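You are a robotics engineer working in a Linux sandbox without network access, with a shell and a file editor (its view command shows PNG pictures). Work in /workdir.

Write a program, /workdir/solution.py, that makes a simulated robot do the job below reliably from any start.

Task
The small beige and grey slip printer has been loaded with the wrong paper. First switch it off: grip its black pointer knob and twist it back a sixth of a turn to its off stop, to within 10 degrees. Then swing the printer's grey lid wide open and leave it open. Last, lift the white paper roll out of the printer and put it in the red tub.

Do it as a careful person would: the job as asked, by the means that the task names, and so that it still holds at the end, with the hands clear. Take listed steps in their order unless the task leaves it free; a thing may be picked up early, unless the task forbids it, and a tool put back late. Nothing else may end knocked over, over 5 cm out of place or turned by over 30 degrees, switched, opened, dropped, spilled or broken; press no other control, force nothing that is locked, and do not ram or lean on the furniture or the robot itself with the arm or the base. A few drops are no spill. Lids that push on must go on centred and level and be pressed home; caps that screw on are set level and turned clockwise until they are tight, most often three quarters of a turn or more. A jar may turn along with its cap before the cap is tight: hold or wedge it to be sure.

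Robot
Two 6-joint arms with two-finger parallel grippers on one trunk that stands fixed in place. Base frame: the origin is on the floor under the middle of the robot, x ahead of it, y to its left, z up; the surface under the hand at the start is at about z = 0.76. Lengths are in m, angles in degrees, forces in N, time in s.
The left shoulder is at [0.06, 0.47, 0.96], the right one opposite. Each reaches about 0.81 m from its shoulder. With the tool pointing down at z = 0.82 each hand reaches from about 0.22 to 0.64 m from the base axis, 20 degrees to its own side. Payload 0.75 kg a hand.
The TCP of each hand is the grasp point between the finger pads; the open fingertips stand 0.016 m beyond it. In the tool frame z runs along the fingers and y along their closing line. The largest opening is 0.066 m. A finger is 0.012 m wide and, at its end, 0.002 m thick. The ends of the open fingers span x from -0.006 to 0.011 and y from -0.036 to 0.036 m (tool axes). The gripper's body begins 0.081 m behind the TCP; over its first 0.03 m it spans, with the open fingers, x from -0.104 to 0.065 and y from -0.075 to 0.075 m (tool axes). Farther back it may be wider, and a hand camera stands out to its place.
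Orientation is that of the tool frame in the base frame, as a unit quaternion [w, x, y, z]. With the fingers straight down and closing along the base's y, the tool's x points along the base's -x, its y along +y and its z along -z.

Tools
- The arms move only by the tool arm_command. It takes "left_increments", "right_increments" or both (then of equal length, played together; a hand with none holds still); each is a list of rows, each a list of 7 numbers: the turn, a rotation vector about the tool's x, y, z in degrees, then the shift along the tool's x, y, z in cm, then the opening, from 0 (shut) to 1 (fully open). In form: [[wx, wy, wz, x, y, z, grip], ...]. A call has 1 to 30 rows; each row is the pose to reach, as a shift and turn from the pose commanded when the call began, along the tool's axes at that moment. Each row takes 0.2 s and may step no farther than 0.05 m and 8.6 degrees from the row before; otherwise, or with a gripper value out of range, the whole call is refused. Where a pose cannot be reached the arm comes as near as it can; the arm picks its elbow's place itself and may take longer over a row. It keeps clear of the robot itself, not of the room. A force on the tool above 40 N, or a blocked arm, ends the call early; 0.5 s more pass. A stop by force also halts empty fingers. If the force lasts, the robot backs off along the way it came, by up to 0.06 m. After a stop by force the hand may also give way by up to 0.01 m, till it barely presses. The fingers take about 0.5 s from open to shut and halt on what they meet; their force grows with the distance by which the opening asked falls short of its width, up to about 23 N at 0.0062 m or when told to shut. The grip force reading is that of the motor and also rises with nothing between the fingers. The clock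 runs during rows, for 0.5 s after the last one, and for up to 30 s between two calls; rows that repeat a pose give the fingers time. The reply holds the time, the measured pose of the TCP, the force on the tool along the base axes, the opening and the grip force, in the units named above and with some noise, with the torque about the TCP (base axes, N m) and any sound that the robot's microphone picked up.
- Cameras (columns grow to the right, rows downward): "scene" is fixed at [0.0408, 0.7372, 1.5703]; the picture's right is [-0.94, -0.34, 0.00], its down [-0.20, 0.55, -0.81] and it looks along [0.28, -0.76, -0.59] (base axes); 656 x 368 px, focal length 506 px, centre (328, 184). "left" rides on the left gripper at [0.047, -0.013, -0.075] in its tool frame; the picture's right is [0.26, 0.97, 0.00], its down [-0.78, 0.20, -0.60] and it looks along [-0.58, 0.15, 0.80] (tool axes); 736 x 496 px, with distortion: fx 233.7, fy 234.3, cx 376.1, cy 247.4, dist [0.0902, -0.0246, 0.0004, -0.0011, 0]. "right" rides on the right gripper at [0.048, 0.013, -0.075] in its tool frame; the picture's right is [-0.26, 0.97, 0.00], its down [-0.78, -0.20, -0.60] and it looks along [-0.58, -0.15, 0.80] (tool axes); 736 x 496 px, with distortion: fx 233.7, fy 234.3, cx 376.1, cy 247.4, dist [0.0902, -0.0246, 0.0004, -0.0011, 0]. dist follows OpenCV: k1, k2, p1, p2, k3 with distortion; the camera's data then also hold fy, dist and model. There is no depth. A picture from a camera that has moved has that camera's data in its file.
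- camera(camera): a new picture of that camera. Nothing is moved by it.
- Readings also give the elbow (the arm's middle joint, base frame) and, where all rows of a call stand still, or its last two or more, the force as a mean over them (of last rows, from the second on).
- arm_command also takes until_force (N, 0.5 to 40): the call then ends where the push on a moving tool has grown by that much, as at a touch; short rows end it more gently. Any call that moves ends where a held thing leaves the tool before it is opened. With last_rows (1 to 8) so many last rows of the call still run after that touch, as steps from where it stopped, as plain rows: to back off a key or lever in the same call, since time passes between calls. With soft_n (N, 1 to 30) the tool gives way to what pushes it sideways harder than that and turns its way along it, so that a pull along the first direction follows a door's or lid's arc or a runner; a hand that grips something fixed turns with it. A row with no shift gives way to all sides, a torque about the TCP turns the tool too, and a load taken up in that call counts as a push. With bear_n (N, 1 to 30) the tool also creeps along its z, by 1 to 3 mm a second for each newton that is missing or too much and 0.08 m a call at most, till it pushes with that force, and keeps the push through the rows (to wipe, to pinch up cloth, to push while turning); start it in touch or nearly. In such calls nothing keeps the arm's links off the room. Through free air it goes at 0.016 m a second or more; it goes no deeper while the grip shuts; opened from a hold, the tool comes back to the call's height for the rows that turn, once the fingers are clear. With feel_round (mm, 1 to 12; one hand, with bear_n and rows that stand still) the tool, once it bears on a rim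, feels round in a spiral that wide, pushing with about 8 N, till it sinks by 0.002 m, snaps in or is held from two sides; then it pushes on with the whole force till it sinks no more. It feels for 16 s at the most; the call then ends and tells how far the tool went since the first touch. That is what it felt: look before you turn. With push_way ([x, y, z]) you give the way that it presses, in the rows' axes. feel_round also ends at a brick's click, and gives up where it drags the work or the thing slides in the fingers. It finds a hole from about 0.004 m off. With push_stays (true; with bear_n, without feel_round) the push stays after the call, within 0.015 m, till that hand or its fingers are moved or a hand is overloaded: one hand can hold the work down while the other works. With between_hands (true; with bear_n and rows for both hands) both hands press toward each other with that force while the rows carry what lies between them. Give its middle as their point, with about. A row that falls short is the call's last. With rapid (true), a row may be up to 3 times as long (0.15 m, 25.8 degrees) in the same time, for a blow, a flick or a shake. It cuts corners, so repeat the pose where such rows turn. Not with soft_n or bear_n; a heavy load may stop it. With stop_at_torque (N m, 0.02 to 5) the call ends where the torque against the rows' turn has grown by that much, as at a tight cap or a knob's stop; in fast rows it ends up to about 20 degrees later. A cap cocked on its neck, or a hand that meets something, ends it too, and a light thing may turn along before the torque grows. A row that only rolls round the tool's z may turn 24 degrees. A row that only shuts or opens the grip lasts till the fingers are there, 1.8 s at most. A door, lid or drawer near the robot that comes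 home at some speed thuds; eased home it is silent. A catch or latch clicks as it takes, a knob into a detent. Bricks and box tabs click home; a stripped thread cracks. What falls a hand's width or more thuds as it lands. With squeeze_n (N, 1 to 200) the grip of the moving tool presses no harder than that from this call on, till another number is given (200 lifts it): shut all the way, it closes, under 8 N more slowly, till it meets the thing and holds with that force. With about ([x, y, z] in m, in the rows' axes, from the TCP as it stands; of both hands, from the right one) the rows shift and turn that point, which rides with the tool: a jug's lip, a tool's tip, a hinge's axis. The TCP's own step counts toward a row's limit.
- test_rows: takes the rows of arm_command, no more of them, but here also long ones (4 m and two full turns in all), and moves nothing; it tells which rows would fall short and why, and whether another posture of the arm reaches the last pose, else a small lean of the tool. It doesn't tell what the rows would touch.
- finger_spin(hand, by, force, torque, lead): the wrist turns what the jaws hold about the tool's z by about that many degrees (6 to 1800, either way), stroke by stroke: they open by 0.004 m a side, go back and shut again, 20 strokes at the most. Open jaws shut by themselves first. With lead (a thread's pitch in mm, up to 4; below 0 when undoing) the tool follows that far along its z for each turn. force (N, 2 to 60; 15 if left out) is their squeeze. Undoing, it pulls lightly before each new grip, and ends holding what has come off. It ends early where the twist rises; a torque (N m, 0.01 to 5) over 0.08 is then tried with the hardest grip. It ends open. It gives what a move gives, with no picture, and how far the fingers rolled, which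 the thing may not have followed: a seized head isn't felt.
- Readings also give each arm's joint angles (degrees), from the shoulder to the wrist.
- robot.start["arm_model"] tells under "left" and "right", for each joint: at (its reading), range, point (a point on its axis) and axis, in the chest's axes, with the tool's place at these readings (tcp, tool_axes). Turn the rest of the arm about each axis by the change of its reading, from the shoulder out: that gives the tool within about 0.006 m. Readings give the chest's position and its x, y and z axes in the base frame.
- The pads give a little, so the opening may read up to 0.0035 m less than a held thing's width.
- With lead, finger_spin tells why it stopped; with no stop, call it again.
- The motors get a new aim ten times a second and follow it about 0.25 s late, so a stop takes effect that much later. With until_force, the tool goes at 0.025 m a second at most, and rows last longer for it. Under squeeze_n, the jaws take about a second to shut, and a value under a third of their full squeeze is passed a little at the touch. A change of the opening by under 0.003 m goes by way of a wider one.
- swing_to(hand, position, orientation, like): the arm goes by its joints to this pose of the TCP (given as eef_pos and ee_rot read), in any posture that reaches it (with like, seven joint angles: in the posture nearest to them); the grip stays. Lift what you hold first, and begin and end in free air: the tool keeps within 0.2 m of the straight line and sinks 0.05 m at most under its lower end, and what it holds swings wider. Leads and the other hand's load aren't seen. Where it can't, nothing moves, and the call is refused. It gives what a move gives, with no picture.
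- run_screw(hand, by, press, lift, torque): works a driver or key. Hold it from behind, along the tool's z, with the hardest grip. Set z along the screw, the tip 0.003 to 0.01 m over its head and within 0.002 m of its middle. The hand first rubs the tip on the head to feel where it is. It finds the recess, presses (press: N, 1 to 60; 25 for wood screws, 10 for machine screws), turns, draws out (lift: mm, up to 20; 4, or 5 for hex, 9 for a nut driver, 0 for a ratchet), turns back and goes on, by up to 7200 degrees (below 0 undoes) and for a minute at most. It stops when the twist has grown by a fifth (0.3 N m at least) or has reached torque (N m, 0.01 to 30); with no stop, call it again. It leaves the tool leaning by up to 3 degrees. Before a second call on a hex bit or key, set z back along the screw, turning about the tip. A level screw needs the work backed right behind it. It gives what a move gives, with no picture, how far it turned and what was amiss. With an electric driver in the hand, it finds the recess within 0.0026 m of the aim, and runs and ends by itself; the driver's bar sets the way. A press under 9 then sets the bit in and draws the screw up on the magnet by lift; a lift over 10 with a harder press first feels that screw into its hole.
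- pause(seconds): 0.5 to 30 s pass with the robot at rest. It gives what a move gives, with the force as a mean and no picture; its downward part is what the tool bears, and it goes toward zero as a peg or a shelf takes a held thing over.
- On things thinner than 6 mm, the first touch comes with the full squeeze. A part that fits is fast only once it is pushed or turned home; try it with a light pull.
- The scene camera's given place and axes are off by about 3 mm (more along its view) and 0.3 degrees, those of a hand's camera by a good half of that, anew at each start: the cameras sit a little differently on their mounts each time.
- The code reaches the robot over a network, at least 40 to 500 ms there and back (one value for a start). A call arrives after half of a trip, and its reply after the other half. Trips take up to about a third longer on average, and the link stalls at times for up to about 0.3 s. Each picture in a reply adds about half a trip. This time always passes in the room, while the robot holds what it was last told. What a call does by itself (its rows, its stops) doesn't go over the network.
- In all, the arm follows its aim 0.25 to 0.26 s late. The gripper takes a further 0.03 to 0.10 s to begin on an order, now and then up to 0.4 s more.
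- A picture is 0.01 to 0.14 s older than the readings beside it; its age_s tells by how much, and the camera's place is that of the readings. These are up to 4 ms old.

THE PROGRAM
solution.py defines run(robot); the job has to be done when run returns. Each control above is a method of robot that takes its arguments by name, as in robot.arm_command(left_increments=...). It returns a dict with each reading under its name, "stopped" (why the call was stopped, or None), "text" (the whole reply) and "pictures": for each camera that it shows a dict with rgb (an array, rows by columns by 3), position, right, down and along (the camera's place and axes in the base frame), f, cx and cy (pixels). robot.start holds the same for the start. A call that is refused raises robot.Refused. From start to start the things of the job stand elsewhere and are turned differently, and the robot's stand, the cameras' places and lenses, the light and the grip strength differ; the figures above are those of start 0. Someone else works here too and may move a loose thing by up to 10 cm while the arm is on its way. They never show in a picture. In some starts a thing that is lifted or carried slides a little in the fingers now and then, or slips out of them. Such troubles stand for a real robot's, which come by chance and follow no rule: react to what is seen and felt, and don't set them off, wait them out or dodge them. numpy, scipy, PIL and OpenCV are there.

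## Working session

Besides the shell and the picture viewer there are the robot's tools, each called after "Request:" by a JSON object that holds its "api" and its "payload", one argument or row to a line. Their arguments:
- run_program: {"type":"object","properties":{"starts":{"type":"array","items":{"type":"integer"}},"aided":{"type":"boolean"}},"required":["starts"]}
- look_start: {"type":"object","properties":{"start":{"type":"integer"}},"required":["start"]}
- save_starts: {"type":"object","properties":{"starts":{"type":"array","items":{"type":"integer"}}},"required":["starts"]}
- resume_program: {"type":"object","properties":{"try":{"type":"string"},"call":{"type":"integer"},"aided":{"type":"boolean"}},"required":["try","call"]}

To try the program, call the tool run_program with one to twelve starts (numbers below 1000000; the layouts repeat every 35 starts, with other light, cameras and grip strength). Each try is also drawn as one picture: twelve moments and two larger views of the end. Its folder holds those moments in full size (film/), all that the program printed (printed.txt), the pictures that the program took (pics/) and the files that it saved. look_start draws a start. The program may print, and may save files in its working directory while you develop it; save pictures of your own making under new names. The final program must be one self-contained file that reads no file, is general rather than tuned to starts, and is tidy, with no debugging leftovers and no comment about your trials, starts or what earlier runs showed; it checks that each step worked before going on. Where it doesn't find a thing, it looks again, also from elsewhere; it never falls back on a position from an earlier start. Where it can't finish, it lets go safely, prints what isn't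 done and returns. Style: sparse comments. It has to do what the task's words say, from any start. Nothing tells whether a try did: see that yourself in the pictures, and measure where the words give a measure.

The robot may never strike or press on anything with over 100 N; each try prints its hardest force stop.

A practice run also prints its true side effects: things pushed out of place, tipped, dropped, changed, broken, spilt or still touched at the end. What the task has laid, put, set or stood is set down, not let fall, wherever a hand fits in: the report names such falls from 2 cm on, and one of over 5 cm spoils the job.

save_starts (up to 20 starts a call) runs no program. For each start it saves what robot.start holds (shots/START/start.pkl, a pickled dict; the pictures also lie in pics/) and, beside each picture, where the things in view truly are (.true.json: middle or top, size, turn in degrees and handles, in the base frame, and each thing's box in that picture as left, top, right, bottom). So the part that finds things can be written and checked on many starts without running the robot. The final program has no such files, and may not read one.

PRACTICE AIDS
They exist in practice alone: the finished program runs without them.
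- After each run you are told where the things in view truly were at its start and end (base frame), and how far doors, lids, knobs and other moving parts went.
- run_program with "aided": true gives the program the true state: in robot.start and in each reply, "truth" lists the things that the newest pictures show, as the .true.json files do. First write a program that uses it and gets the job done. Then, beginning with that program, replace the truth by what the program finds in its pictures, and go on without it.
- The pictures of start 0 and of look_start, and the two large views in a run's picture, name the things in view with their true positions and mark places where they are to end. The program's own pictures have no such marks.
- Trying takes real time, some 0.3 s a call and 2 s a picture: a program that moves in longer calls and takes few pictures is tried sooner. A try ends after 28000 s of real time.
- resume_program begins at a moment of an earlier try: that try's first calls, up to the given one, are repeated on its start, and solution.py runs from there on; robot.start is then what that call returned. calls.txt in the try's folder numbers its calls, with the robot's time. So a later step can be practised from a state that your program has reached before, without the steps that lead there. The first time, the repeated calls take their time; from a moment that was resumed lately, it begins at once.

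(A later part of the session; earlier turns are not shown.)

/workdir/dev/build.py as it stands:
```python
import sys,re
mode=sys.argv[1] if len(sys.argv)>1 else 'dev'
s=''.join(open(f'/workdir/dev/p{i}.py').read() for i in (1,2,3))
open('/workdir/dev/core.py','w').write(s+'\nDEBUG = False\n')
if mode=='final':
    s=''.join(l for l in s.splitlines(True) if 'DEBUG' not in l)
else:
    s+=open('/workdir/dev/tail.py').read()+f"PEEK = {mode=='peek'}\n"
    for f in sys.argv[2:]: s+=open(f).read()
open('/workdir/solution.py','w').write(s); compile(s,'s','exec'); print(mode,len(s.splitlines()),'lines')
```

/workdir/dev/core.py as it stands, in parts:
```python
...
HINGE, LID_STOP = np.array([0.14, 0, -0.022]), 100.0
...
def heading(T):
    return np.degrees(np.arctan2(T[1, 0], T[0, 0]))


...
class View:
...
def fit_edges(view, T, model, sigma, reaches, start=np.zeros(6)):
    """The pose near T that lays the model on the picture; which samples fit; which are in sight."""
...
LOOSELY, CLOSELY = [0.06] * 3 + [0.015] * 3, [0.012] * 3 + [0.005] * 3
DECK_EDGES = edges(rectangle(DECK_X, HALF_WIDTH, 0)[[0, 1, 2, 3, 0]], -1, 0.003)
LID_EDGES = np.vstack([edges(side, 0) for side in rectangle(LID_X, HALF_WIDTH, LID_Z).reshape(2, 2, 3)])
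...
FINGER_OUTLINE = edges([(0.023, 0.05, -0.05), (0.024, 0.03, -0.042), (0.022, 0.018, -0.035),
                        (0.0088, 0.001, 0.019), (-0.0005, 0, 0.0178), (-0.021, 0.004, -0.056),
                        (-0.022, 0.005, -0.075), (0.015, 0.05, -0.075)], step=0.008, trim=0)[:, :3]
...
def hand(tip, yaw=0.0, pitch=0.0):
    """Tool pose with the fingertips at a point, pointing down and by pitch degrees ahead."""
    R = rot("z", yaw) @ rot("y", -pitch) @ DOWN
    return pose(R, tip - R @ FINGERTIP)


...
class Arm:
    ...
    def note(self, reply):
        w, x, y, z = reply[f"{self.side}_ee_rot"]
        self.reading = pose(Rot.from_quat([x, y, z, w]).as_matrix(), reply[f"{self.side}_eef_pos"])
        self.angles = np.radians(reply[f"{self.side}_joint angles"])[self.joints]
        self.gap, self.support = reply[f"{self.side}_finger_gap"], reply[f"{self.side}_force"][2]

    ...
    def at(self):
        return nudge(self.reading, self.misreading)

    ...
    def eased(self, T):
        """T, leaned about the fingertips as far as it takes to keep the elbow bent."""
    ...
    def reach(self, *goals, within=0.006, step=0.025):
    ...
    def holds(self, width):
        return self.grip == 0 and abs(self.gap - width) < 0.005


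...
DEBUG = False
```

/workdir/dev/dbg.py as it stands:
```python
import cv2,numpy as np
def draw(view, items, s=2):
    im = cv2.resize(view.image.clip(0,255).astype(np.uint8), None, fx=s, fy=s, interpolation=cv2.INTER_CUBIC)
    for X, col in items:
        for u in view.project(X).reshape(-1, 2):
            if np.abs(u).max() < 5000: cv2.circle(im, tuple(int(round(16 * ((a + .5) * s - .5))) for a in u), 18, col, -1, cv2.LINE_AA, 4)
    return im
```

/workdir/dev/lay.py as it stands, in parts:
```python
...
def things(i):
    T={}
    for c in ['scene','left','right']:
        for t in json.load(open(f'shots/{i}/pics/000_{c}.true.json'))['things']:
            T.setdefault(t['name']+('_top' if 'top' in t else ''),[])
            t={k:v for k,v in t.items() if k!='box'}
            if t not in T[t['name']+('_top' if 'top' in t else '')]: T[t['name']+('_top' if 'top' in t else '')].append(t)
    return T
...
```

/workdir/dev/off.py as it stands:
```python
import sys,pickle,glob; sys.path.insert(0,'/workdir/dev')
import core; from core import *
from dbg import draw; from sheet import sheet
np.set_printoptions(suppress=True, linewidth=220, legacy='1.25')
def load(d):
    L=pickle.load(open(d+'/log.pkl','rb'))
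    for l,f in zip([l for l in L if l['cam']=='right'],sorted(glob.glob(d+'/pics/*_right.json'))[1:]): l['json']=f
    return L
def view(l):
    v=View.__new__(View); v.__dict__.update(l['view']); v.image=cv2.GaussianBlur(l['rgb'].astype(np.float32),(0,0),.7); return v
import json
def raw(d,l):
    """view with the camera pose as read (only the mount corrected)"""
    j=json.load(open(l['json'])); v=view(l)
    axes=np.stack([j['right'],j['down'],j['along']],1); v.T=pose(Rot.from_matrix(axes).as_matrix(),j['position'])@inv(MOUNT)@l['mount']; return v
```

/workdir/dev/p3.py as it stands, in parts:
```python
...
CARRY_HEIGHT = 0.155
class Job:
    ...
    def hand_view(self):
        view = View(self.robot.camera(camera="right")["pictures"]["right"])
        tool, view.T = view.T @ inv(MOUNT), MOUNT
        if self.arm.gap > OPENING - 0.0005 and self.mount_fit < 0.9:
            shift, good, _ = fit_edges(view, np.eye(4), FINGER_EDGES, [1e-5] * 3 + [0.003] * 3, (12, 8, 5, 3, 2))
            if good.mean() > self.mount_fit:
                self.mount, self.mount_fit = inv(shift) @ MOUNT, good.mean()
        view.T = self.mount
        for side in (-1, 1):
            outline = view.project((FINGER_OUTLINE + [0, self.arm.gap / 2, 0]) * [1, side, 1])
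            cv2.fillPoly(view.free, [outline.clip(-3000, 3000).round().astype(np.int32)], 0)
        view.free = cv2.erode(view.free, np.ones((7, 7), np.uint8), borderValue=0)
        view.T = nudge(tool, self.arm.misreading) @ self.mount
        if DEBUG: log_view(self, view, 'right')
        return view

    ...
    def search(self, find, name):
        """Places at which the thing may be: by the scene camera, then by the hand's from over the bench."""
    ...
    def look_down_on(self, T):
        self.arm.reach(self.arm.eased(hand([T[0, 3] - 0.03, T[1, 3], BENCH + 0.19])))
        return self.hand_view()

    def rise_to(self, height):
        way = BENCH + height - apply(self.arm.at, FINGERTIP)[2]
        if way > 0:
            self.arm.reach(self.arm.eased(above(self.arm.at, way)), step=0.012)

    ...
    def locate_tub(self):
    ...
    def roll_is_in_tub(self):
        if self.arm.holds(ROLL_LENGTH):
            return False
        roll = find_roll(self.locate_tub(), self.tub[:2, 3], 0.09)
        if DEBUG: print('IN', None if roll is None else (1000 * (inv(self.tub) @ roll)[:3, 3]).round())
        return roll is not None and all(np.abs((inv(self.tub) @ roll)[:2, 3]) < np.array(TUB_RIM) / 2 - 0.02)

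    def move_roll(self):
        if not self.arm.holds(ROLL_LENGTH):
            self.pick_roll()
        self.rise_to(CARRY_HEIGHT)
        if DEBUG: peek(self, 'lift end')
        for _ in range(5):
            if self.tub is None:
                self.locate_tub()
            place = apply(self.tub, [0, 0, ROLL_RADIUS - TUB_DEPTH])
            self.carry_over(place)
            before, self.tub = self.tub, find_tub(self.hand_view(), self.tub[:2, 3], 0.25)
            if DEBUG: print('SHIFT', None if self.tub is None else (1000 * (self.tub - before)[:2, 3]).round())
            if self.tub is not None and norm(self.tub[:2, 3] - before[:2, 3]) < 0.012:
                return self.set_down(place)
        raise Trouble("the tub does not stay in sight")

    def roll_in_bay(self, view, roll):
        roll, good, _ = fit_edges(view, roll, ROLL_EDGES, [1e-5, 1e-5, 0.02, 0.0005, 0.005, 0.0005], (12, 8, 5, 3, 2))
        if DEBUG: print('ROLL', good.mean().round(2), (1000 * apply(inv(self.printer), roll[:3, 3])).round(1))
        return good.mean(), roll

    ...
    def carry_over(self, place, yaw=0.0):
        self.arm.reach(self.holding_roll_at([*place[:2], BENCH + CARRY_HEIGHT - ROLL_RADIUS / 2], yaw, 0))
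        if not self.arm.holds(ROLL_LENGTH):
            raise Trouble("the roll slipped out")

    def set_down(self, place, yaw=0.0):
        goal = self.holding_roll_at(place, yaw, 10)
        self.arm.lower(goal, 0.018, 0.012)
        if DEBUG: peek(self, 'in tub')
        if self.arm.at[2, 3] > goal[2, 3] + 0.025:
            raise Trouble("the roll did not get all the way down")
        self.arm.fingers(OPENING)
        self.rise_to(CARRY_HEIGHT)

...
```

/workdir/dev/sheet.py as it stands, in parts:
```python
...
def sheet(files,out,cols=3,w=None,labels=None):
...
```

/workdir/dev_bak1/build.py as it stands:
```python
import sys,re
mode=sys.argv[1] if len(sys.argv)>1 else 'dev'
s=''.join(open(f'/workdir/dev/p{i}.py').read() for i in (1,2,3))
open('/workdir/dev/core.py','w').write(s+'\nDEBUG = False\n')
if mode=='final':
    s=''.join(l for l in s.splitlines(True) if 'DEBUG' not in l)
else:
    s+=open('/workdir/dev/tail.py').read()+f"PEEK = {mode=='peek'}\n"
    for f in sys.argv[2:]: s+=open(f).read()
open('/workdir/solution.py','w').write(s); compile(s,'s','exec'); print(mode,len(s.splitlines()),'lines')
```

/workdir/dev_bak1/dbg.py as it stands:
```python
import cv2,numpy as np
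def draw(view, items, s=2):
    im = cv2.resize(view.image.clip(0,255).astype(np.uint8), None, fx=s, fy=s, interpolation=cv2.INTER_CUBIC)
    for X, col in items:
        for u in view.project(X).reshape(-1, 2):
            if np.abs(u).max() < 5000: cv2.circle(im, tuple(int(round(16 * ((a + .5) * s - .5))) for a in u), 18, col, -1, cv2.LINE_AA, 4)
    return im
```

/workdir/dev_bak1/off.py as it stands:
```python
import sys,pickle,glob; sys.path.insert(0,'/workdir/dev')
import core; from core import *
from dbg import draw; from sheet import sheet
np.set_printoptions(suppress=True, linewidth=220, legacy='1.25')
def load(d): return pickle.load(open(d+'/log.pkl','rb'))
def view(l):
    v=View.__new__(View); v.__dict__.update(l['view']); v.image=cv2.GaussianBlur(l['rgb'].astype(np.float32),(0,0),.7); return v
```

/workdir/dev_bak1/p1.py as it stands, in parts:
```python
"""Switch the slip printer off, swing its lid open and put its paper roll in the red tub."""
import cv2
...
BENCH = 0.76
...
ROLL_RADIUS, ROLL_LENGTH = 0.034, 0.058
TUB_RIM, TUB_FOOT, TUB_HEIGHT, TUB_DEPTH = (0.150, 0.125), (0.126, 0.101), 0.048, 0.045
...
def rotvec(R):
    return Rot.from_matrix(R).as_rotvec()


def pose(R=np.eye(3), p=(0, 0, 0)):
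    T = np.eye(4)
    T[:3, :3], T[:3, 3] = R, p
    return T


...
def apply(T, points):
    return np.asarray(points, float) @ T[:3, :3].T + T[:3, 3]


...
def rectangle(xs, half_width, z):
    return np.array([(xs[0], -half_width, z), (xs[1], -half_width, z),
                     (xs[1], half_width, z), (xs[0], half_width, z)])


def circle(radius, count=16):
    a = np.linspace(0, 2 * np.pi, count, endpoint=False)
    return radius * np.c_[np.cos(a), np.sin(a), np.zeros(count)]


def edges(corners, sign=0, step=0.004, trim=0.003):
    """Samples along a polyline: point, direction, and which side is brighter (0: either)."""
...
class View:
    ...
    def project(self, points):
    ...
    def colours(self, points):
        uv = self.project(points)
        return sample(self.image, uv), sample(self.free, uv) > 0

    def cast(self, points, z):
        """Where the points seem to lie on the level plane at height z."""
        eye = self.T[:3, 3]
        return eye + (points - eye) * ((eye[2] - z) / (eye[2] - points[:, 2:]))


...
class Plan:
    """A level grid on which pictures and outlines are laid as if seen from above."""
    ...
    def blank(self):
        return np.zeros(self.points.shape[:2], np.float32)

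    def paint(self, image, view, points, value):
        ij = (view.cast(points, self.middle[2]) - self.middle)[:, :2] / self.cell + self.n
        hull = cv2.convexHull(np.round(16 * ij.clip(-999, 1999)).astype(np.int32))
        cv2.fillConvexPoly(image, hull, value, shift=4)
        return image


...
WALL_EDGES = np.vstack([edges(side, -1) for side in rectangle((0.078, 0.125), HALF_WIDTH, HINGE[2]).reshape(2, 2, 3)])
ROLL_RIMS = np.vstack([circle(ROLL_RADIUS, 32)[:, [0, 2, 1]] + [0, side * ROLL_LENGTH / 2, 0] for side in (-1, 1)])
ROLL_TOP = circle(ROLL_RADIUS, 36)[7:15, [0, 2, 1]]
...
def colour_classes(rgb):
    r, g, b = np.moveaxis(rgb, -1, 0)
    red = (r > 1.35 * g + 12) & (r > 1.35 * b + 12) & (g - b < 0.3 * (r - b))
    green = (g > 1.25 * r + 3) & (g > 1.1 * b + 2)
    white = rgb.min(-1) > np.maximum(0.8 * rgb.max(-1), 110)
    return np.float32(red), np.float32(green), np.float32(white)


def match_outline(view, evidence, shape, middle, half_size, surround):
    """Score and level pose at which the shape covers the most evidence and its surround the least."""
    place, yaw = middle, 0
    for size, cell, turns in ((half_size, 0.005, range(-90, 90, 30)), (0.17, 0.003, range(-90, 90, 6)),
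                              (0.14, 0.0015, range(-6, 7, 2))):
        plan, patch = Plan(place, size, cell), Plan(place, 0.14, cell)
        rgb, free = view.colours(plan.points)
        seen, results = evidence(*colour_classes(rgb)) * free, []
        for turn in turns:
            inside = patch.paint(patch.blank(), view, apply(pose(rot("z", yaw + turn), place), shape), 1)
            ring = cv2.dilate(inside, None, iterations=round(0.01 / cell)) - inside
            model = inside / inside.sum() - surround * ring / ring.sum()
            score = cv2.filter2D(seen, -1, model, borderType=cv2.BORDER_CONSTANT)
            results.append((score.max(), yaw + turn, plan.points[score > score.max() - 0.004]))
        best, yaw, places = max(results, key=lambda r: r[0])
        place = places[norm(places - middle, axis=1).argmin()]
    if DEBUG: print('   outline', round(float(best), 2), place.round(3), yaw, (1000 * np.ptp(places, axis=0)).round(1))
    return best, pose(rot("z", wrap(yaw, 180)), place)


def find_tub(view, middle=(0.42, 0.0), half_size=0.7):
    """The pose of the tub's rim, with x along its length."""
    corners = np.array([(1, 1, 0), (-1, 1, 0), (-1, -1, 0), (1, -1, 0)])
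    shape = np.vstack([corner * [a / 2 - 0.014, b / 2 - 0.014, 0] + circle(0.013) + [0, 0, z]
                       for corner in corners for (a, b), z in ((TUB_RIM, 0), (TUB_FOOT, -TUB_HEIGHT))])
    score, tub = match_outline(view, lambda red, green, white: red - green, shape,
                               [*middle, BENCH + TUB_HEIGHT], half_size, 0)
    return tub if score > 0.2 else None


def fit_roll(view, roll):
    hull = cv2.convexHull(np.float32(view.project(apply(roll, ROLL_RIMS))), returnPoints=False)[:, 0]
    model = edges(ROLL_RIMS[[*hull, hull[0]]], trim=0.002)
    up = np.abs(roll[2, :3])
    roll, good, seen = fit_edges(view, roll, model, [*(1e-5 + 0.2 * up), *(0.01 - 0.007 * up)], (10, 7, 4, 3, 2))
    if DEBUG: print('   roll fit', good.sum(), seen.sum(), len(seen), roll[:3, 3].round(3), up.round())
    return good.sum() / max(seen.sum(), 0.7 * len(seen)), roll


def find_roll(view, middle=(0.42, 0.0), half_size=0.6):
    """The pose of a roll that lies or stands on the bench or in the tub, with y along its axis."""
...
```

```bash
cd /workdir; cat > dev/t8.py <<'E'
import sys; sys.path.insert(0,'dev')
from off import *
from lay import things
import io,contextlib
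from multiprocessing import Pool
core.DEBUG=True
def cap(f,*a):
    b=io.StringIO()
    with contextlib.redirect_stdout(b): r=f(*a)
    return r,b.getvalue().split()
def shot(i):
    s=pickle.load(open(f'shots/{i}/start.pkl','rb')); T=things(i)
    P=np.array(T['printer lid'][0]['pivot'])-HINGE; tb=T['rejects tub'][0]
    v=View(s['pictures']['scene']); A,o=cap(find_printer,v); B,o2=cap(find_tub,v)
    if A is None or B is None: print('MISS',i,o,o2); return [np.nan]*7
    return [i,1000*norm((A[:3,3]-P)[:2]),abs(heading(A)),float(o[-4]),float(o[-2]),1000*norm(B[:2,3]-tb['centre'][:2]),float(o2[1])]
def first(d):
    L=load(d); l=[l for l in L if l['cam']=='right'][0]; v=raw(d,l); P=l['printer']
    A,o=cap(find_printer,v,P[:2,3],.25)
    if A is None: print('MISS',d,o); return [np.nan]*5
    T,g,seen=fit_edges(v,A,np.vstack([DECK_EDGES,LID_EDGES]),LOOSELY,(12,8,5,3,2))
    return [1000*norm((A-P)[:2,3]),abs(heading(A)-heading(P)),float(o[-4]),float(o[-2]),g.sum()/seen.sum()]
if __name__=='__main__':
    import os
    p=Pool(2)
    R=np.array(p.map(shot,sorted(int(i) for i in os.listdir('shots')))); print(len(R),np.nanmin(R,0).round(2),np.nanmax(R,0).round(2))
    R=np.array(p.map(first,[d for d in sorted(glob.glob('/workdir/runs/0*')) if d.split('/')[-1]>'010'])); print(len(R),np.nanmin(R,0).round(2),np.nanmax(R,0).round(2))
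E
time python dev/t8.py
```

```text
multiprocessing.pool.RemoteTraceback: 
"""
Traceback (most recent call last):
  File "/workdir/dev/t8.py", line 13, in shot
    P=np.array(T['printer lid'][0]['pivot'])-HINGE; tb=T['rejects tub'][0]
                                                       ~^^^^^^^^^^^^^^^
KeyError: 'rejects tub'
"""

The above exception was the direct cause of the following exception:

Traceback (most recent call last):
  File "/workdir/dev/t8.py", line 26, in <module>
    R=np.array(p.map(shot,sorted(int(i) for i in os.listdir('shots')))); print(len(R),np.nanmin(R,0).round(2),np.nanmax(R,0).round(2))
               ~~~~~^^^^^^^^^^^^^^^^^^^^^^^^^^^^^^^^^^^^^^^^^^^^^^^^^^
KeyError: 'rejects tub'

real	0m13.277s
user	0m23.022s
sys	0m0.418s
```

```bash
cd /workdir; sed -i "s/tb=T\['rejects tub'\]\[0\]/tb=T.get('rejects tub',[dict(centre=[np.nan]*3)])[0]/" dev/t8.py; time python dev/t8.py 2>&1 | tail -20
```

```text
55 [0.   0.31 0.   0.72 0.9  1.12 0.58] [119.    17.24   0.65   0.85   1.    30.1    1.  ]
26 [2.74 0.   0.75 0.86 0.95] [27.07  8.7   0.86  1.    1.  ]
real	0m16.162s
user	0m29.852s
sys	0m1.266s
```

```bash
cd /workdir/dev; python - <<'E'
s=open('p1.py').read()
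s=s.replace('''    corners = np.array([(1, 1, 0), (-1, 1, 0), (-1, -1, 0), (1, -1, 0)])
    shape = np.vstack([corner * [a / 2 - 0.014, b / 2 - 0.014, 0] + circle(0.013) + [0, 0, z]
                       for corner in corners for (a, b), z in ((TUB_RIM, 0), (TUB_FOOT, -TUB_HEIGHT))])
    score, tub = match_outline(view, lambda red, green, white: red - green, shape,
                               [*middle, BENCH + TUB_HEIGHT], half_size, 0)
    return tub if score > 0.2 else None
''','''    score, tub = match_outline(view, lambda red, green, white: red - green, TUB_SHAPE,
                               [*middle, BENCH + TUB_HEIGHT], half_size, 0)
    return tub if score > 0.2 else None


def tub_shows_at(view, tub):
    plan = Plan(tub[:3, 3], 0.14, 0.002)
    inside = plan.paint(plan.blank(), view, apply(tub, TUB_SHAPE), 1)
    red, green, _ = colour_classes(view.colours(plan.points)[0])
    if DEBUG: print('SHOWS', round((red * inside).sum() / (red + (green + 0.01) * inside).sum(), 2), round(red.sum() / inside.sum(), 2))
    return (red * inside).sum() > 0.75 * (red + (green + 0.01) * inside).sum()
''')
s=s.replace('''ROLL_RIMS = np''','''TUB_SHAPE = np.vstack([corner + circle(0.013) for (a, b), z in ((TUB_RIM, 0), (TUB_FOOT, -TUB_HEIGHT))
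                       for corner in rectangle((0.014 - a / 2, a / 2 - 0.014), b / 2 - 0.014, z)])
ROLL_RIMS = np''')
open('p1.py','w').write(s)
E
python build.py dev; cat > t9.py <<'E'
from off import *
import io,contextlib
core.DEBUG=True
def cap(f,*a):
    b=io.StringIO()
    with contextlib.redirect_stdout(b): r=f(*a)
    return r,b.getvalue().split()
for d in sorted(glob.glob('/workdir/runs/01[12]*')):
    for l in load(d):
        if l['cam']=='right' and abs(l['gap']-.0576)<.003 and not l['tag']:
            v=view(l); print(d[-7:],cap(tub_shows_at,v,l['tub'])[1][1:],' '.join(cap(tub_shows_at,v,pose(p=s)@l['tub'])[1][1] for s in ([.02,0,0],[-.02,0,0],[.04,0,0],[-.04,0,0],[0,.02,0],[0,-.02,0]))); break
E
python t9.py
```

```text
dev 854 lines
start12 ['0.92', '0.28'] 0.59 0.75 0.11 0.68 0.63 0.63
start14 ['0.91', '0.32'] 0.5 0.78 0.2 0.73 0.71 0.53
start23 ['0.92', '0.27'] 0.61 0.86 0.16 0.78 0.64 0.69
_start6 ['0.95', '0.35'] 0.62 0.96 0.25 0.93 0.65 0.65
_start8 ['0.9', '0.27'] 0.55 0.56 0.19 0.42 0.57 0.51
_start9 ['0.95', '0.3'] 0.48 0.78 0.19 0.72 0.65 0.55
start35 ['0.94', '0.3'] 0.58 0.65 0.2 0.53 0.64 0.53
start45 ['0.86', '0.3'] 0.53 0.86 0.09 0.8 0.64 0.55
start46 ['0.96', '0.29'] 0.67 0.95 0.22 0.91 0.58 0.63
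start48 ['0.9', '0.32'] 0.48 0.72 0.14 0.61 0.66 0.46
start50 ['0.88', '0.26'] 0.56 0.78 0.15 0.68 0.62 0.51
start52 ['0.93', '0.29'] 0.67 0.91 0.24 0.91 0.58 0.65
start53 ['0.95', '0.31'] 0.47 0.77 0.13 0.67 0.6 0.5
start56 ['0.93', '0.27'] 0.53 0.64 0.15 0.52 0.57 0.51
start59 ['0.94', '0.32'] 0.59 0.9 0.19 0.81 0.59 0.67
start60 ['0.93', '0.26'] 0.6 0.94 0.11 0.93 0.55 0.76
start62 ['0.92', '0.3'] 0.59 0.8 0.18 0.65 0.64 0.56
```

```bash
cd /workdir/dev; python - <<'E'
from off import *
L=load('/workdir/runs/011_start6'); print(L[24]['truth']['paper roll'])
s=open('p1.py').read()
s=s.replace('''    red, green, _ = colour_classes(view.colours(plan.points)[0])
    if DEBUG: print('SHOWS', round((red * inside).sum() / (red + (green + 0.01) * inside).sum(), 2), round(red.sum() / inside.sum(), 2))
    return (red * inside).sum() > 0.75 * (red + (green + 0.01) * inside).sum()
''','''    rgb, free = view.colours(plan.points)
    red, other = colour_classes(rgb)[0] * free, (rgb[..., 0] < rgb[..., 1]) * free
    if DEBUG: print('SHOWS', round((red * inside).sum() / (red + (other + 0.01) * inside).sum(), 2), round(red.sum() / inside.sum(), 2))
    return (red * inside).sum() > 0.75 * (red + (other + 0.01) * inside).sum()
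''')
open('p1.py','w').write(s)
s=open('p3.py').read()
s=s.replace('''        for side in (-1, 1):
            outline = view.project((FINGER_OUTLINE + [0, self.arm.gap / 2, 0]) * [1, side, 1])
            cv2.fillPoly(view.free, [outline.clip(-3000, 3000).round().astype(np.int32)], 0)
''','''        for side in (-1, 1):
            view.hide((FINGER_OUTLINE + [0, self.arm.gap / 2, 0]) * [1, side, 1])
        if self.arm.holds(ROLL_LENGTH):
            view.hide(view.outline(self.held + 1.08 * ROLL_RIMS))
''')
s=s.replace('''        self.arm.reach(self.arm.eased(hand([T[0, 3] - 0.03, T[1, 3], BENCH + 0.19])))
''','''        aside = [-0.01, 0.17] if self.arm.holds(ROLL_LENGTH) else [-0.03, 0.01]
        self.arm.reach(self.arm.eased(hand([*(T[:2, 3] + aside), BENCH + 0.19])))
''')
old=s[s.index("        for _ in range(5):\n            if self.tub is None:"):s.index("    def roll_in_bay")]
s=s.replace(old,'''        self.carry_over(self.tub[:3, 3] - [0.02, 0, 0])
        if not tub_shows_at(self.hand_view(), self.tub):
            self.locate_tub()
            self.carry_over(self.tub[:3, 3])
        self.set_down(apply(self.tub, [0, 0, ROLL_RADIUS - TUB_DEPTH]))

''')
s=s.replace('''        if self.arm.holds(ROLL_LENGTH):
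            return False
        roll = find_roll(self.locate_tub(), self.tub[:2, 3], 0.09)
''','''        roll = find_roll(self.locate_tub(), self.tub[:2, 3], 0.09)
''')
s=s.replace('''        if self.arm.at[2, 3] > goal[2, 3] + 0.025:
            raise''','''        if self.arm.at[2, 3] > goal[2, 3] + 0.025:
            self.rise_to(CARRY_HEIGHT)
            raise''')
open('p3.py','w').write(s)
s=open('p1.py').read()
s=s.replace('''    def cast(self, points, z):''','''    def outline(self, points):
        return points[cv2.convexHull(np.float32(self.project(points)), returnPoints=False)[:, 0]]

    def hide(self, outline):
        cv2.fillPoly(self.free, [self.project(outline).clip(-3000, 3000).round().astype(np.int32)], 0)

    def cast(self, points, z):''')
s=s.replace('''    hull = cv2.convexHull(np.float32(view.project(apply(roll, ROLL_RIMS))), returnPoints=False)[:, 0]
    model = edges(ROLL_RIMS[[*hull, hull[0]]], trim=0.002)
''','''    outline = apply(inv(roll), view.outline(apply(roll, ROLL_RIMS)))
    model = edges([*outline, outline[0]], trim=0.002)
''')
open('p1.py','w').write(s)
E
cat > inj_slip.py <<'E'

ATTEMPTS = 9
_send = Arm.send
INJ = dict(left=5, rng=None)
def send(self, commands, **o):
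    if INJ['rng'] is None: INJ['rng'] = np.random.default_rng(int(abs(self.robot.start['pictures']['scene']['position'][0]) * 1e6))
    way = commands[-1][:3, 3] - self.command[:3, 3]
    if self.side == 'right' and self.holds(ROLL_LENGTH) and INJ['left'] and norm(way[:2]) > 0.04:
        INJ['left'] -= 1
        k = int(INJ['rng'].uniform(0.0, 0.75) * len(commands))
        steps = [inv(self.command) @ T for T in commands[:k + 2]]
        rows = [np.r_[np.degrees(rotvec(S[:3, :3])), 100 * S[:3, 3], float(i >= k)].tolist() for i, S in enumerate(steps)]
        self.note(self.robot.arm_command(right_increments=rows)); self.command = self.command @ steps[-1]
        self.robot.pause(seconds=2)
        _send(self, [self.command] * 2)
        r = self.robot.camera(camera='scene'); t = {t['name']: t for t in r.get('truth', [])}
        print('INJ', k, len(commands), t.get('paper roll', {}).get('centre'))
        return False
    return _send(self, commands, **o)
Arm.send = send
E
python build.py dev inj_slip.py
```

```text
{'name': 'paper roll', 'centre': [0.357, -0.168, 0.794], 'size': [0.058, 0.068, 0.068], 'yaw': -93.0, 'tilt': 15, 'foot_top_z': [0.752, 0.836]}
dev 877 lines
```

Request:
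{"api": "run_program", "payload": {
  "starts": [55,60,63,65,66,67],
  "aided": true
}}

```text
start 55: the program ran to its end; ended at 296 s after 261 calls; force stops 0; side effects: paper roll was dropped, not set down; paper roll was let fall 6 cm into its place; picture: runs/014_start55/film.png
truly, at the start (base frame, m): printer power switch middle [0.35, -0.07, 0.851], turned to 60.0 degrees (shut 0.0, open 60.0); printer lid middle [0.446, -0.1, 0.845], turned to -0.0 degrees (shut 0.0, open 100.0); paper roll middle [0.43, -0.1, 0.806], turned -90.0 degrees; rejects tub top [0.391, -0.286, 0.763], turned 81.0 degrees; print key middle [0.35, -0.13, 0.844], slid to -0.0 (shut 0.0, open 0.002); slip printer middle [0.372, -0.1, 0.803], turned -90.0 degrees; slip printer plug middle [0.543, 0.085, 0.845], turned -90.0 degrees; rejects tub middle [0.391, -0.286, 0.785], turned 81.0 degrees; barcode reader plug middle [0.543, 0.185, 0.845], turned -90.0 degrees; slip printer cord middle [0.509, 0.03, 0.772]; barcode reader cord middle [0.504, 0.266, 0.773]
truly, at the end (base frame, m): printer power switch middle [0.351, -0.071, 0.851], turned to 0.0 degrees (shut 0.0, open 60.0); printer lid middle [0.522, -0.102, 0.86], turned to 100.0 degrees (shut 0.0, open 100.0); paper roll middle [0.423, -0.199, 0.825], turned -99.0 degrees; rejects tub top [0.391, -0.286, 0.763], turned 81.0 degrees; rejects tub middle [0.391, -0.286, 0.785], turned 81.0 degrees; print key middle [0.35, -0.131, 0.844], slid to -0.0 (shut 0.0, open 0.002); slip printer middle [0.373, -0.101, 0.803], turned -90.0 degrees; battery carton middle [0.377, -0.622, 0.954], turned -90.0 degrees; battery carton middle [0.39, -0.625, 0.934], turned -88.0 degrees; dust flap middle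 [0.502, -0.59, 0.894], turned to 83.3 degrees (shut 0.0, open 150.0); battery carton middle [0.388, -0.629, 0.893], turned -97.0 degrees; battery carton middle [0.392, -0.626, 0.872], turned -101.0 degrees; dust flap middle [0.508, -0.595, 0.873], turned to 79.2 degrees (shut 0.0, open 150.0); battery carton middle [0.387, -0.62, 0.852], turned -105.0 degrees; battery carton middle [0.414, -0.613, 0.831], turned -106.0 degrees; battery carton middle [0.385, -0.641, 0.913], turned -90.0 degrees
truly, parts that move: printer power switch turns from 0 (shut) to 60 (open) degrees: 60 at the start, -0 to 60 on the way, 0 at the end; printer lid turns from 0 (shut) to 100 (open) degrees: -0 at the start, -0 to 100 on the way, 100 at the end; print key slides from 0 (shut) to 2 (open) mm: -0 at the start, -0 to -0 on the way, -0 at the end; dust flap turns from 0 (shut) to 150 (open) degrees: 77 at the start, 77 to 77 on the way, 77 at the end; dust flap turns from 0 (shut) to 150 (open) degrees: 81 at the start, 81 to 81 on the way, 81 at the end; dust flap turns from 0 (shut) to 150 (open) degrees: 83.3 at the start, 83.3 to 83.3 on the way, 83.3 at the end; dust flap turns from 0 (shut) to 150 (open) degrees: 79.2 at the start, 79.2 to 79.2 on the way, 79.2 at the end; dust flap turns from 0 (shut) to 150 (open) degrees: 89.7 at the start, 89.7 to 89.7 on the way, 89.7 at the end
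INJ 4 10 [0.423, -0.199, 0.825]; Trouble: what the fingers held slipped out; STOP 86 ['right hand out of reach, approached as far as the arm can: row 17 (row 17: the arm is stretched; short by 0.016 m and 0.0 degrees)'] [-8.1, -12.4, -1.7] 0.0653; Trouble: the arm was stopped on its way; STOP 100 ['right hand out of reach, approached as far as the arm can: row 8 (row 8: the arm is stretched; short by 0.017 m and 1.0 degrees)'] [-6.3, -14.4, -0.1] 0.0653; Trouble: the arm was stopped on its way;

start 60: the program ran to its end; ended at 233 s after 172 calls; force stops 0; side effects: paper roll was dropped, not set down; paper roll was let fall 10 cm into its place; picture: runs/014_start60/film.png
truly, at the start (base frame, m): printer power switch middle [0.35, -0.02, 0.851], turned to 60.0 degrees (shut 0.0, open 60.0); printer lid middle [0.446, -0.05, 0.845], turned to -0.0 degrees (shut 0.0, open 100.0); paper roll middle [0.43, -0.05, 0.806], turned -90.0 degrees; rejects tub top [0.273, -0.255, 0.763], turned 92.0 degrees; print key middle [0.35, -0.08, 0.844], slid to -0.0 (shut 0.0, open 0.002); slip printer middle [0.373, -0.05, 0.803], turned -90.0 degrees; slip printer plug middle [0.543, 0.135, 0.845], turned -90.0 degrees; rejects tub middle [0.273, -0.255, 0.785], turned 92.0 degrees; slip printer cord middle [0.509, 0.08, 0.772]; barcode reader plug middle [0.543, 0.235, 0.845], turned -90.0 degrees; battery carton middle [0.377, -0.572, 0.954], turned -90.0 degrees; battery carton middle [0.39, -0.575, 0.934], turned -88.0 degrees
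truly, at the end (base frame, m): printer power switch middle [0.35, -0.021, 0.851], turned to 0.0 degrees (shut 0.0, open 60.0); printer lid middle [0.521, -0.05, 0.86], turned to 100.0 degrees (shut 0.0, open 100.0); paper roll middle [0.286, -0.246, 0.792], turned -143.0 degrees; rejects tub top [0.273, -0.256, 0.763], turned 92.0 degrees; print key middle [0.35, -0.081, 0.844], slid to -0.0 (shut 0.0, open 0.002); slip printer middle [0.372, -0.05, 0.803], turned -90.0 degrees; slip printer cord middle [0.508, 0.08, 0.772]; slip printer plug middle [0.543, 0.135, 0.845], turned -90.0 degrees; rejects tub middle [0.273, -0.256, 0.785], turned 92.0 degrees; barcode reader plug middle [0.543, 0.235, 0.845], turned -90.0 degrees; barcode reader cord middle [0.504, 0.316, 0.773]
truly, parts that move: printer power switch turns from 0 (shut) to 60 (open) degrees: 60 at the start, -0 to 60 on the way, 0 at the end; printer lid turns from 0 (shut) to 100 (open) degrees: -0 at the start, -0 to 100 on the way, 100 at the end; print key slides from 0 (shut) to 2 (open) mm: -0 at the start, -0 to -0 on the way, -0 at the end; dust flap turns from 0 (shut) to 150 (open) degrees: 77 at the start, 77 to 89.7 on the way, 83.5 at the end; tuck tongue turns from -20 (shut) to 90 (open) degrees: 75.4 at the start, 75.4 to 75.4 on the way, 75.4 at the end; dust flap turns from 0 (shut) to 150 (open) degrees: 89.7 at the start, 89.7 to 89.7 on the way, 89.7 at the end; dust flap turns from 0 (shut) to 150 (open) degrees: 81.4 at the start, 81.4 to 81.4 on the way, 81.4 at the end; dust flap turns from 0 (shut) to 150 (open) degrees: 89.3 at the start, 89.3 to 89.3 on the way, 89.3 at the end
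INJ 6 12 [0.329, -0.158, 0.794]; Trouble: what the fingers held slipped out; STOP 81 ['right hand out of reach, approached as far as the arm can: row 4 (row 4: the arm is stretched; short by 0.016 m and 1.0 degrees)'] [-12.2, -15.8, -2.0] 0.0659; Trouble: the arm was stopped on its way; STOP 96 ['right hand out of reach, approached as far as the arm can: row 4 (row 4: the arm is stretched; short by 0.015 m and 1.0 degrees)'] [-7.7, -11.6, -0.4] 0.0659; Trouble: the arm was stopped on its way; ST

start 63: the program ran to its end; ended at 351 s after 302 calls; force stops 0; side effects: paper roll was dropped, not set down; paper roll was let fall 6 cm into its place; picture: runs/014_start63/film.png
truly, at the start (base frame, m): printer power switch middle [0.35, -0.12, 0.851], turned to 60.0 degrees (shut 0.0, open 60.0); printer lid middle [0.446, -0.15, 0.845], turned to -0.0 degrees (shut 0.0, open 100.0); paper roll middle [0.43, -0.15, 0.806], turned -90.0 degrees; rejects tub top [0.414, -0.333, 0.763], turned 90.0 degrees; print key middle [0.35, -0.18, 0.844], slid to -0.0 (shut 0.0, open 0.002); slip printer plug middle [0.543, 0.035, 0.845], turned -90.0 degrees; slip printer middle [0.373, -0.15, 0.803], turned -90.0 degrees; barcode reader plug middle [0.543, 0.135, 0.845], turned -90.0 degrees; rejects tub middle [0.414, -0.333, 0.785], turned 90.0 degrees; battery carton middle [0.377, -0.672, 0.954], turned -90.0 degrees; slip printer cord middle [0.509, -0.02, 0.772]; battery carton middle [0.39, -0.675, 0.934], turned -88.0 degrees; battery carton middle [0.385, -0.691, 0.913], turned -90.0 degrees; battery carton middle [0.388, -0.679, 0.893], turned -97.0 degrees; barcode reader cord middle [0.504, 0.216, 0.773]; battery carton middle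 [0.392, -0.675, 0.872], turned -101.0 degrees
truly, at the end (base frame, m): printer power switch middle [0.35, -0.12, 0.851], turned to 0.0 degrees (shut 0.0, open 60.0); printer lid middle [0.521, -0.15, 0.86], turned to 100.0 degrees (shut 0.0, open 100.0); paper roll middle [0.436, -0.245, 0.828], turned -90.0 degrees; rejects tub top [0.414, -0.334, 0.763], turned 90.0 degrees; rejects tub middle [0.414, -0.334, 0.785], turned 90.0 degrees; print key middle [0.35, -0.18, 0.844], slid to -0.0 (shut 0.0, open 0.002); slip printer middle [0.373, -0.15, 0.803], turned -90.0 degrees; battery carton middle [0.377, -0.672, 0.954], turned -90.0 degrees; battery carton middle [0.39, -0.675, 0.934], turned -88.0 degrees; battery carton middle [0.388, -0.679, 0.893], turned -97.0 degrees; battery carton middle [0.392, -0.675, 0.872], turned -101.0 degrees; battery carton middle [0.387, -0.67, 0.852], turned -105.0 degrees; battery carton middle [0.414, -0.663, 0.831], turned -106.0 degrees; tuck tongue middle [0.514, -0.671, 0.928], turned to 78.8 degrees (shut -20.0, open 90.0); battery carton middle [0.385, -0.691, 0.913], turned -90.0 degrees; battery carton middle [0.411, -0.661, 0.811], turned -105.0 degrees
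truly, parts that move: printer power switch turns from 0 (shut) to 60 (open) degrees: 60 at the start, -0 to 60 on the way, 0 at the end; printer lid turns from 0 (shut) to 100 (open) degrees: -0 at the start, -0 to 100 on the way, 100 at the end; print key slides from 0 (shut) to 2 (open) mm: -0 at the start, -0 to -0 on the way, -0 at the end; tuck tongue turns from -20 (shut) to 90 (open) degrees: 78.8 at the start, 75.4 to 78.8 on the way, 78.8 at the end; dust flap turns from 0 (shut) to 150 (open) degrees: 77 at the start, 77 to 77 on the way, 77 at the end; dust flap turns from 0 (shut) to 150 (open) degrees: 81 at the start, 81 to 81 on the way, 81 at the end; carton lid turns from 0 (shut) to 175 (open) degrees: 84.3 at the start, 80.5 to 84.3 on the way, 80.5 at the end; dust flap turns from 0 (shut) to 150 (open) degrees: 89.7 at the start, 89.7 to 89.7 on the way, 89.7 at the end
INJ 3 9 [0.436, -0.245, 0.828]; Trouble: what the fingers held slipped out; Trouble: the fingers missed the roll; Trouble: the fingers missed the roll; Trouble: the fingers missed the roll; Trouble: the fingers missed the roll; Trouble: the fingers missed the roll; Trouble: the fingers missed the roll; Trouble: the fingers missed the roll; Trouble: the fingers missed the roll; Not done: put the roll in the tub; see that the lid has stayed open

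start 65: the program ran to its end; ended at 356 s after 223 calls; force stops 4, the hardest at 62 N; side effects: none; picture: runs/014_start65/film.png
truly, at the start (base frame, m): printer power switch middle [0.35, -0.02, 0.851], turned to 60.0 degrees (shut 0.0, open 60.0); printer lid middle [0.446, -0.05, 0.845], turned to -0.0 degrees (shut 0.0, open 100.0); paper roll middle [0.43, -0.05, 0.806], turned -90.0 degrees; rejects tub top [0.375, -0.298, 0.763], turned 91.0 degrees; print key middle [0.35, -0.08, 0.844], slid to -0.0 (shut 0.0, open 0.002); slip printer middle [0.373, -0.05, 0.803], turned -90.0 degrees; slip printer plug middle [0.543, 0.135, 0.845], turned -90.0 degrees; rejects tub middle [0.375, -0.298, 0.785], turned 91.0 degrees; slip printer cord middle [0.509, 0.08, 0.772]; barcode reader plug middle [0.543, 0.235, 0.845], turned -90.0 degrees; dust flap middle [0.485, -0.518, 0.955], turned to 89.3 degrees (shut 0.0, open 150.0); battery carton middle [0.377, -0.572, 0.954], turned -90.0 degrees; battery carton middle [0.39, -0.575, 0.934], turned -88.0 degrees; box of warranty cards middle [0.66, 0.0, 1.32], turned -84.0 degrees
truly, at the end (base frame, m): printer power switch middle [0.349, -0.021, 0.851], turned to 0.0 degrees (shut 0.0, open 60.0); printer lid middle [0.521, -0.05, 0.86], turned to 100.0 degrees (shut 0.0, open 100.0); paper roll middle [0.391, -0.186, 0.789], turned 172.0 degrees; rejects tub top [0.376, -0.298, 0.763], turned 91.0 degrees; rejects tub middle [0.376, -0.298, 0.785], turned 91.0 degrees; print key middle [0.35, -0.081, 0.844], slid to -0.0 (shut 0.0, open 0.002); dust flap middle [0.485, -0.518, 0.955], turned to 89.3 degrees (shut 0.0, open 150.0); dust flap middle [0.496, -0.52, 0.935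], turned to 77.0 degrees (shut 0.0, open 150.0); battery carton middle [0.377, -0.572, 0.954], turned -90.0 degrees; battery carton middle [0.39, -0.575, 0.934], turned -88.0 degrees; dust flap middle [0.493, -0.538, 0.914], turned to 81.0 degrees (shut 0.0, open 150.0); slip printer middle [0.372, -0.051, 0.803], turned -90.0 degrees; battery carton middle [0.388, -0.579, 0.893], turned -97.0 degrees; dust flap middle [0.502, -0.54, 0.894], turned to 83.3 degrees (shut 0.0, open 150.0); battery carton middle [0.392, -0.575, 0.872], turned -101.0 degrees; battery carton middle [0.387, -0.57, 0.852], turned -105.0 degrees
truly, parts that move: printer power switch turns from 0 (shut) to 60 (open) degrees: 60 at the start, -0 to 60 on the way, 0 at the end; printer lid turns from 0 (shut) to 100 (open) degrees: -0 at the start, -0 to 100 on the way, 100 at the end; print key slides from 0 (shut) to 2 (open) mm: -0 at the start, -0 to -0 on the way, -0 at the end; dust flap turns from 0 (shut) to 150 (open) degrees: 89.3 at the start, 89.3 to 89.3 on the way, 89.3 at the end; dust flap turns from 0 (shut) to 150 (open) degrees: 89.3 at the start, 89.3 to 89.3 on the way, 89.3 at the end; dust flap turns from 0 (shut) to 150 (open) degrees: 77 at the start, 77 to 77 on the way, 77 at the end; dust flap turns from 0 (shut) to 150 (open) degrees: 81 at the start, 81 to 81 on the way, 81 at the end; dust flap turns from 0 (shut) to 150 (open) degrees: 83.3 at the start, 83.3 to 83.3 on the way, 83.3 at the end
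INJ 8 12 [0.384, -0.182, 0.789]; Trouble: what the fingers held slipped out; STOP 77 ['right hand out of reach, approached as far as the arm can: row 13 (row 13: joint 6 at its end (1 is at the shoulder); short by 0.009 m and 6.0 degrees'] [1.6, -1.5, 3.9] 0.0654; Trouble: the arm was stopped on its way; STOP 96 ['right hand out of reach, approached as far as the arm can: row 21 (row 21: joint 2 at its end (1 is at the shoulder); short by 0.004 m and 2.0 degrees', 'stops so far: 1, the hardest a

start 66: the program ran to its end; ended at 416 s after 275 calls; force stops 8, the hardest at 46 N; side effects: paper roll was dropped, not set down; paper roll was let fall 9 cm into its place; picture: runs/014_start66/film.png
truly, at the start (base frame, m): printer power switch middle [0.35, -0.07, 0.851], turned to 60.0 degrees (shut 0.0, open 60.0); printer lid middle [0.446, -0.1, 0.845], turned to -0.0 degrees (shut 0.0, open 100.0); paper roll middle [0.43, -0.1, 0.806], turned -90.0 degrees; rejects tub top [0.34, -0.325, 0.763], turned 138.0 degrees; dust flap middle [0.485, -0.568, 0.955], turned to 89.3 degrees (shut 0.0, open 150.0); dust flap middle [0.496, -0.57, 0.935], turned to 77.0 degrees (shut 0.0, open 150.0); battery carton middle [0.377, -0.622, 0.954], turned -90.0 degrees; carton lid middle [0.486, -0.622, 0.946], turned to 81.9 degrees (shut 0.0, open 175.0); tuck tongue middle [0.5, -0.621, 0.95], turned to 75.4 degrees (shut -20.0, open 90.0); battery carton middle [0.39, -0.625, 0.934], turned -88.0 degrees; dust flap middle [0.502, -0.59, 0.894], turned to 83.3 degrees (shut 0.0, open 150.0); carton lid middle [0.499, -0.621, 0.925], turned to 84.3 degrees (shut 0.0, open 175.0); print key middle [0.35, -0.13, 0.844], slid to -0.0 (shut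 0.0, open 0.002); tuck tongue middle [0.514, -0.621, 0.928], turned to 78.8 degrees (shut -20.0, open 90.0); dust flap middle [0.508, -0.595, 0.873], turned to 79.2 degrees (shut 0.0, open 150.0); battery carton middle [0.385, -0.641, 0.913], turned -90.0 degrees
truly, at the end (base frame, m): printer power switch middle [0.35, -0.07, 0.851], turned to 0.0 degrees (shut 0.0, open 60.0); printer lid middle [0.521, -0.1, 0.86], turned to 100.0 degrees (shut 0.0, open 100.0); paper roll middle [0.406, -0.222, 0.789], turned 79.0 degrees; rejects tub top [0.341, -0.324, 0.763], turned 139.0 degrees; rejects tub middle [0.341, -0.324, 0.785], turned 139.0 degrees; print key middle [0.35, -0.13, 0.844], slid to -0.0 (shut 0.0, open 0.002); slip printer middle [0.372, -0.1, 0.803], turned -90.0 degrees; dust flap middle [0.485, -0.568, 0.955], turned to 89.3 degrees (shut 0.0, open 150.0); battery carton middle [0.377, -0.622, 0.954], turned -90.0 degrees; dust flap middle [0.496, -0.57, 0.935], turned to 77.0 degrees (shut 0.0, open 150.0); battery carton middle [0.39, -0.625, 0.934], turned -88.0 degrees; battery carton middle [0.388, -0.629, 0.893], turned -97.0 degrees; dust flap middle [0.493, -0.588, 0.914], turned to 81.0 degrees (shut 0.0, open 150.0); battery carton middle [0.392, -0.626, 0.872], turned -101.0 degrees; battery carton middle [0.387, -0.62, 0.852], turned -105.0 degrees; battery carton middle [0.385, -0.641, 0.913], turned -90.0 degrees
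truly, parts that move: printer power switch turns from 0 (shut) to 60 (open) degrees: 60 at the start, -0 to 60 on the way, 0 at the end; printer lid turns from 0 (shut) to 100 (open) degrees: -0 at the start, -0 to 100 on the way, 100 at the end; dust flap turns from 0 (shut) to 150 (open) degrees: 89.3 at the start, 89.3 to 89.3 on the way, 89.3 at the end; dust flap turns from 0 (shut) to 150 (open) degrees: 77 at the start, 77 to 77 on the way, 77 at the end; carton lid turns from 0 (shut) to 175 (open) degrees: 81.9 at the start, 81.9 to 81.9 on the way, 81.9 at the end; tuck tongue turns from -20 (shut) to 90 (open) degrees: 75.4 at the start, 75.4 to 75.4 on the way, 75.4 at the end; dust flap turns from 0 (shut) to 150 (open) degrees: 83.3 at the start, 83.3 to 83.3 on the way, 83.3 at the end; carton lid turns from 0 (shut) to 175 (open) degrees: 84.3 at the start, 84.3 to 84.3 on the way, 84.3 at the end
INJ 4 11 [0.4, -0.213, 0.789]; Trouble: what the fingers held slipped out; STOP 84 ['stops so far: 1, the hardest at 41 N', 'stopped in row 20 (right hand): the force on the tool passed its limit at 41 N (the readings are from after the stop); the commanded pose is now the m'] [14.0, -1.1, 0.6] 0.064; Trouble: the arm was stopped on its way; STOP 101 ['stops so far: 2, the hardest at 41 N', 'stopped in row 21 (right hand): the force on the tool passed its limit at 40 N (the readings are from aft

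start 67: the program ran to its end; ended at 290 s after 247 calls; force stops 0; side effects: paper roll was dropped, not set down; paper roll was let fall 6 cm into its place; picture: runs/014_start67/film.png
truly, at the start (base frame, m): printer power switch middle [0.35, -0.07, 0.851], turned to 60.0 degrees (shut 0.0, open 60.0); printer lid middle [0.446, -0.1, 0.845], turned to -0.0 degrees (shut 0.0, open 100.0); paper roll middle [0.43, -0.1, 0.806], turned -90.0 degrees; rejects tub top [0.393, -0.36, 0.763], turned -77.0 degrees; print key middle [0.35, -0.13, 0.844], slid to -0.0 (shut 0.0, open 0.002); slip printer middle [0.373, -0.1, 0.803], turned -90.0 degrees; rejects tub middle [0.393, -0.36, 0.785], turned -77.0 degrees; slip printer plug middle [0.543, 0.085, 0.845], turned -90.0 degrees; barcode reader plug middle [0.543, 0.185, 0.845], turned -90.0 degrees; slip printer cord middle [0.509, 0.03, 0.772]; battery carton middle [0.377, -0.622, 0.954], turned -90.0 degrees; battery carton middle [0.39, -0.625, 0.934], turned -88.0 degrees; carton lid middle [0.486, -0.621, 0.946], turned to 81.9 degrees (shut 0.0, open 175.0); tuck tongue middle [0.501, -0.621, 0.95], turned to 75.4 degrees (shut -20.0, open 90.0); battery carton middle [0.388, -0.629, 0.893], turned -97.0 degrees; box of warranty cards middle [0.66, -0.05, 1.32], turned -84.0 degrees
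truly, at the end (base frame, m): printer power switch middle [0.35, -0.071, 0.851], turned to 0.0 degrees (shut 0.0, open 60.0); printer lid middle [0.521, -0.1, 0.86], turned to 100.0 degrees (shut 0.0, open 100.0); paper roll middle [0.439, -0.096, 0.829], turned -90.0 degrees; rejects tub top [0.393, -0.36, 0.763], turned -77.0 degrees; rejects tub middle [0.393, -0.36, 0.785], turned -77.0 degrees; print key middle [0.35, -0.131, 0.844], slid to -0.0 (shut 0.0, open 0.002); dust flap middle [0.485, -0.568, 0.955], turned to 89.3 degrees (shut 0.0, open 150.0); dust flap middle [0.496, -0.57, 0.935], turned to 77.0 degrees (shut 0.0, open 150.0); battery carton middle [0.377, -0.622, 0.954], turned -90.0 degrees; battery carton middle [0.39, -0.625, 0.934], turned -88.0 degrees; dust flap middle [0.493, -0.588, 0.914], turned to 81.0 degrees (shut 0.0, open 150.0); battery carton middle [0.388, -0.629, 0.893], turned -97.0 degrees; battery carton middle [0.392, -0.625, 0.872], turned -101.0 degrees; battery carton middle [0.387, -0.62, 0.852], turned -105.0 degrees; battery carton middle [0.385, -0.641, 0.913], turned -90.0 degrees; slip printer middle [0.372, -0.101, 0.803], turned -90.0 degrees
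truly, parts that move: printer power switch turns from 0 (shut) to 60 (open) degrees: 60 at the start, -0 to 60 on the way, 0 at the end; printer lid turns from 0 (shut) to 100 (open) degrees: -0 at the start, -0 to 100 on the way, 100 at the end; print key slides from 0 (shut) to 2 (open) mm: -0 at the start, -0 to -0 on the way, -0 at the end; carton lid turns from 0 (shut) to 175 (open) degrees: 81.9 at the start, 81.9 to 81.9 on the way, 81.9 at the end; tuck tongue turns from -20 (shut) to 90 (open) degrees: 75.4 at the start, 75.4 to 75.4 on the way, 75.4 at the end; dust flap turns from 0 (shut) to 150 (open) degrees: 77 at the start, 77 to 77 on the way, 77 at the end; dust flap turns from 0 (shut) to 150 (open) degrees: 81 at the start, 81 to 81 on the way, 81 at the end; dust flap turns from 0 (shut) to 150 (open) degrees: 83.3 at the start, 83.3 to 83.3 on the way, 83.3 at the end
INJ 1 12 [0.439, -0.096, 0.829]; Trouble: what the fingers held slipped out; Trouble: the roll is not to be seen; Trouble: the roll is not to be seen; Trouble: the roll is not to be seen; Trouble: the roll is not to be seen; Trouble: the roll is not to be seen; Trouble: the roll is not to be seen; Trouble: the roll is not to be seen; Trouble: the roll is not to be seen; Not done: put the roll in the tub; see that the lid has stayed open
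```

```bash
cd /workdir/dev; cat > t6.py <<'E'
from off import *
import re
ims=[];lab=[]
for d in sorted(glob.glob('/workdir/runs/014*')):
    L=load(d); t=open(d+'/trace.txt').read(); k0=int(re.search(r'PIC (\d+)',t[t.index('INJ'):]).group(1))
    n=0
    for k in range(k0,len(L)):
        l=L[k]; r=l['truth'].get('paper roll')
        if l['cam']=='right' and r and norm(l['view']['T'][1,3]-r['centre'][1])<.045:
            ims.append(l['rgb'][:330,150:590]); lab.append(f"{d[-2:]} #{k} {r['centre']} {r.get('tilt')}"); break
sheet(ims,'v.png',3,440,lab)
E
python t6.py; grep -h "INJ\|SHOWS" ../runs/014_start60/trace.txt
```

```text
INJ 6 12 [0.329, -0.158, 0.794]
INJ 3 6 [0.286, -0.246, 0.792]
```

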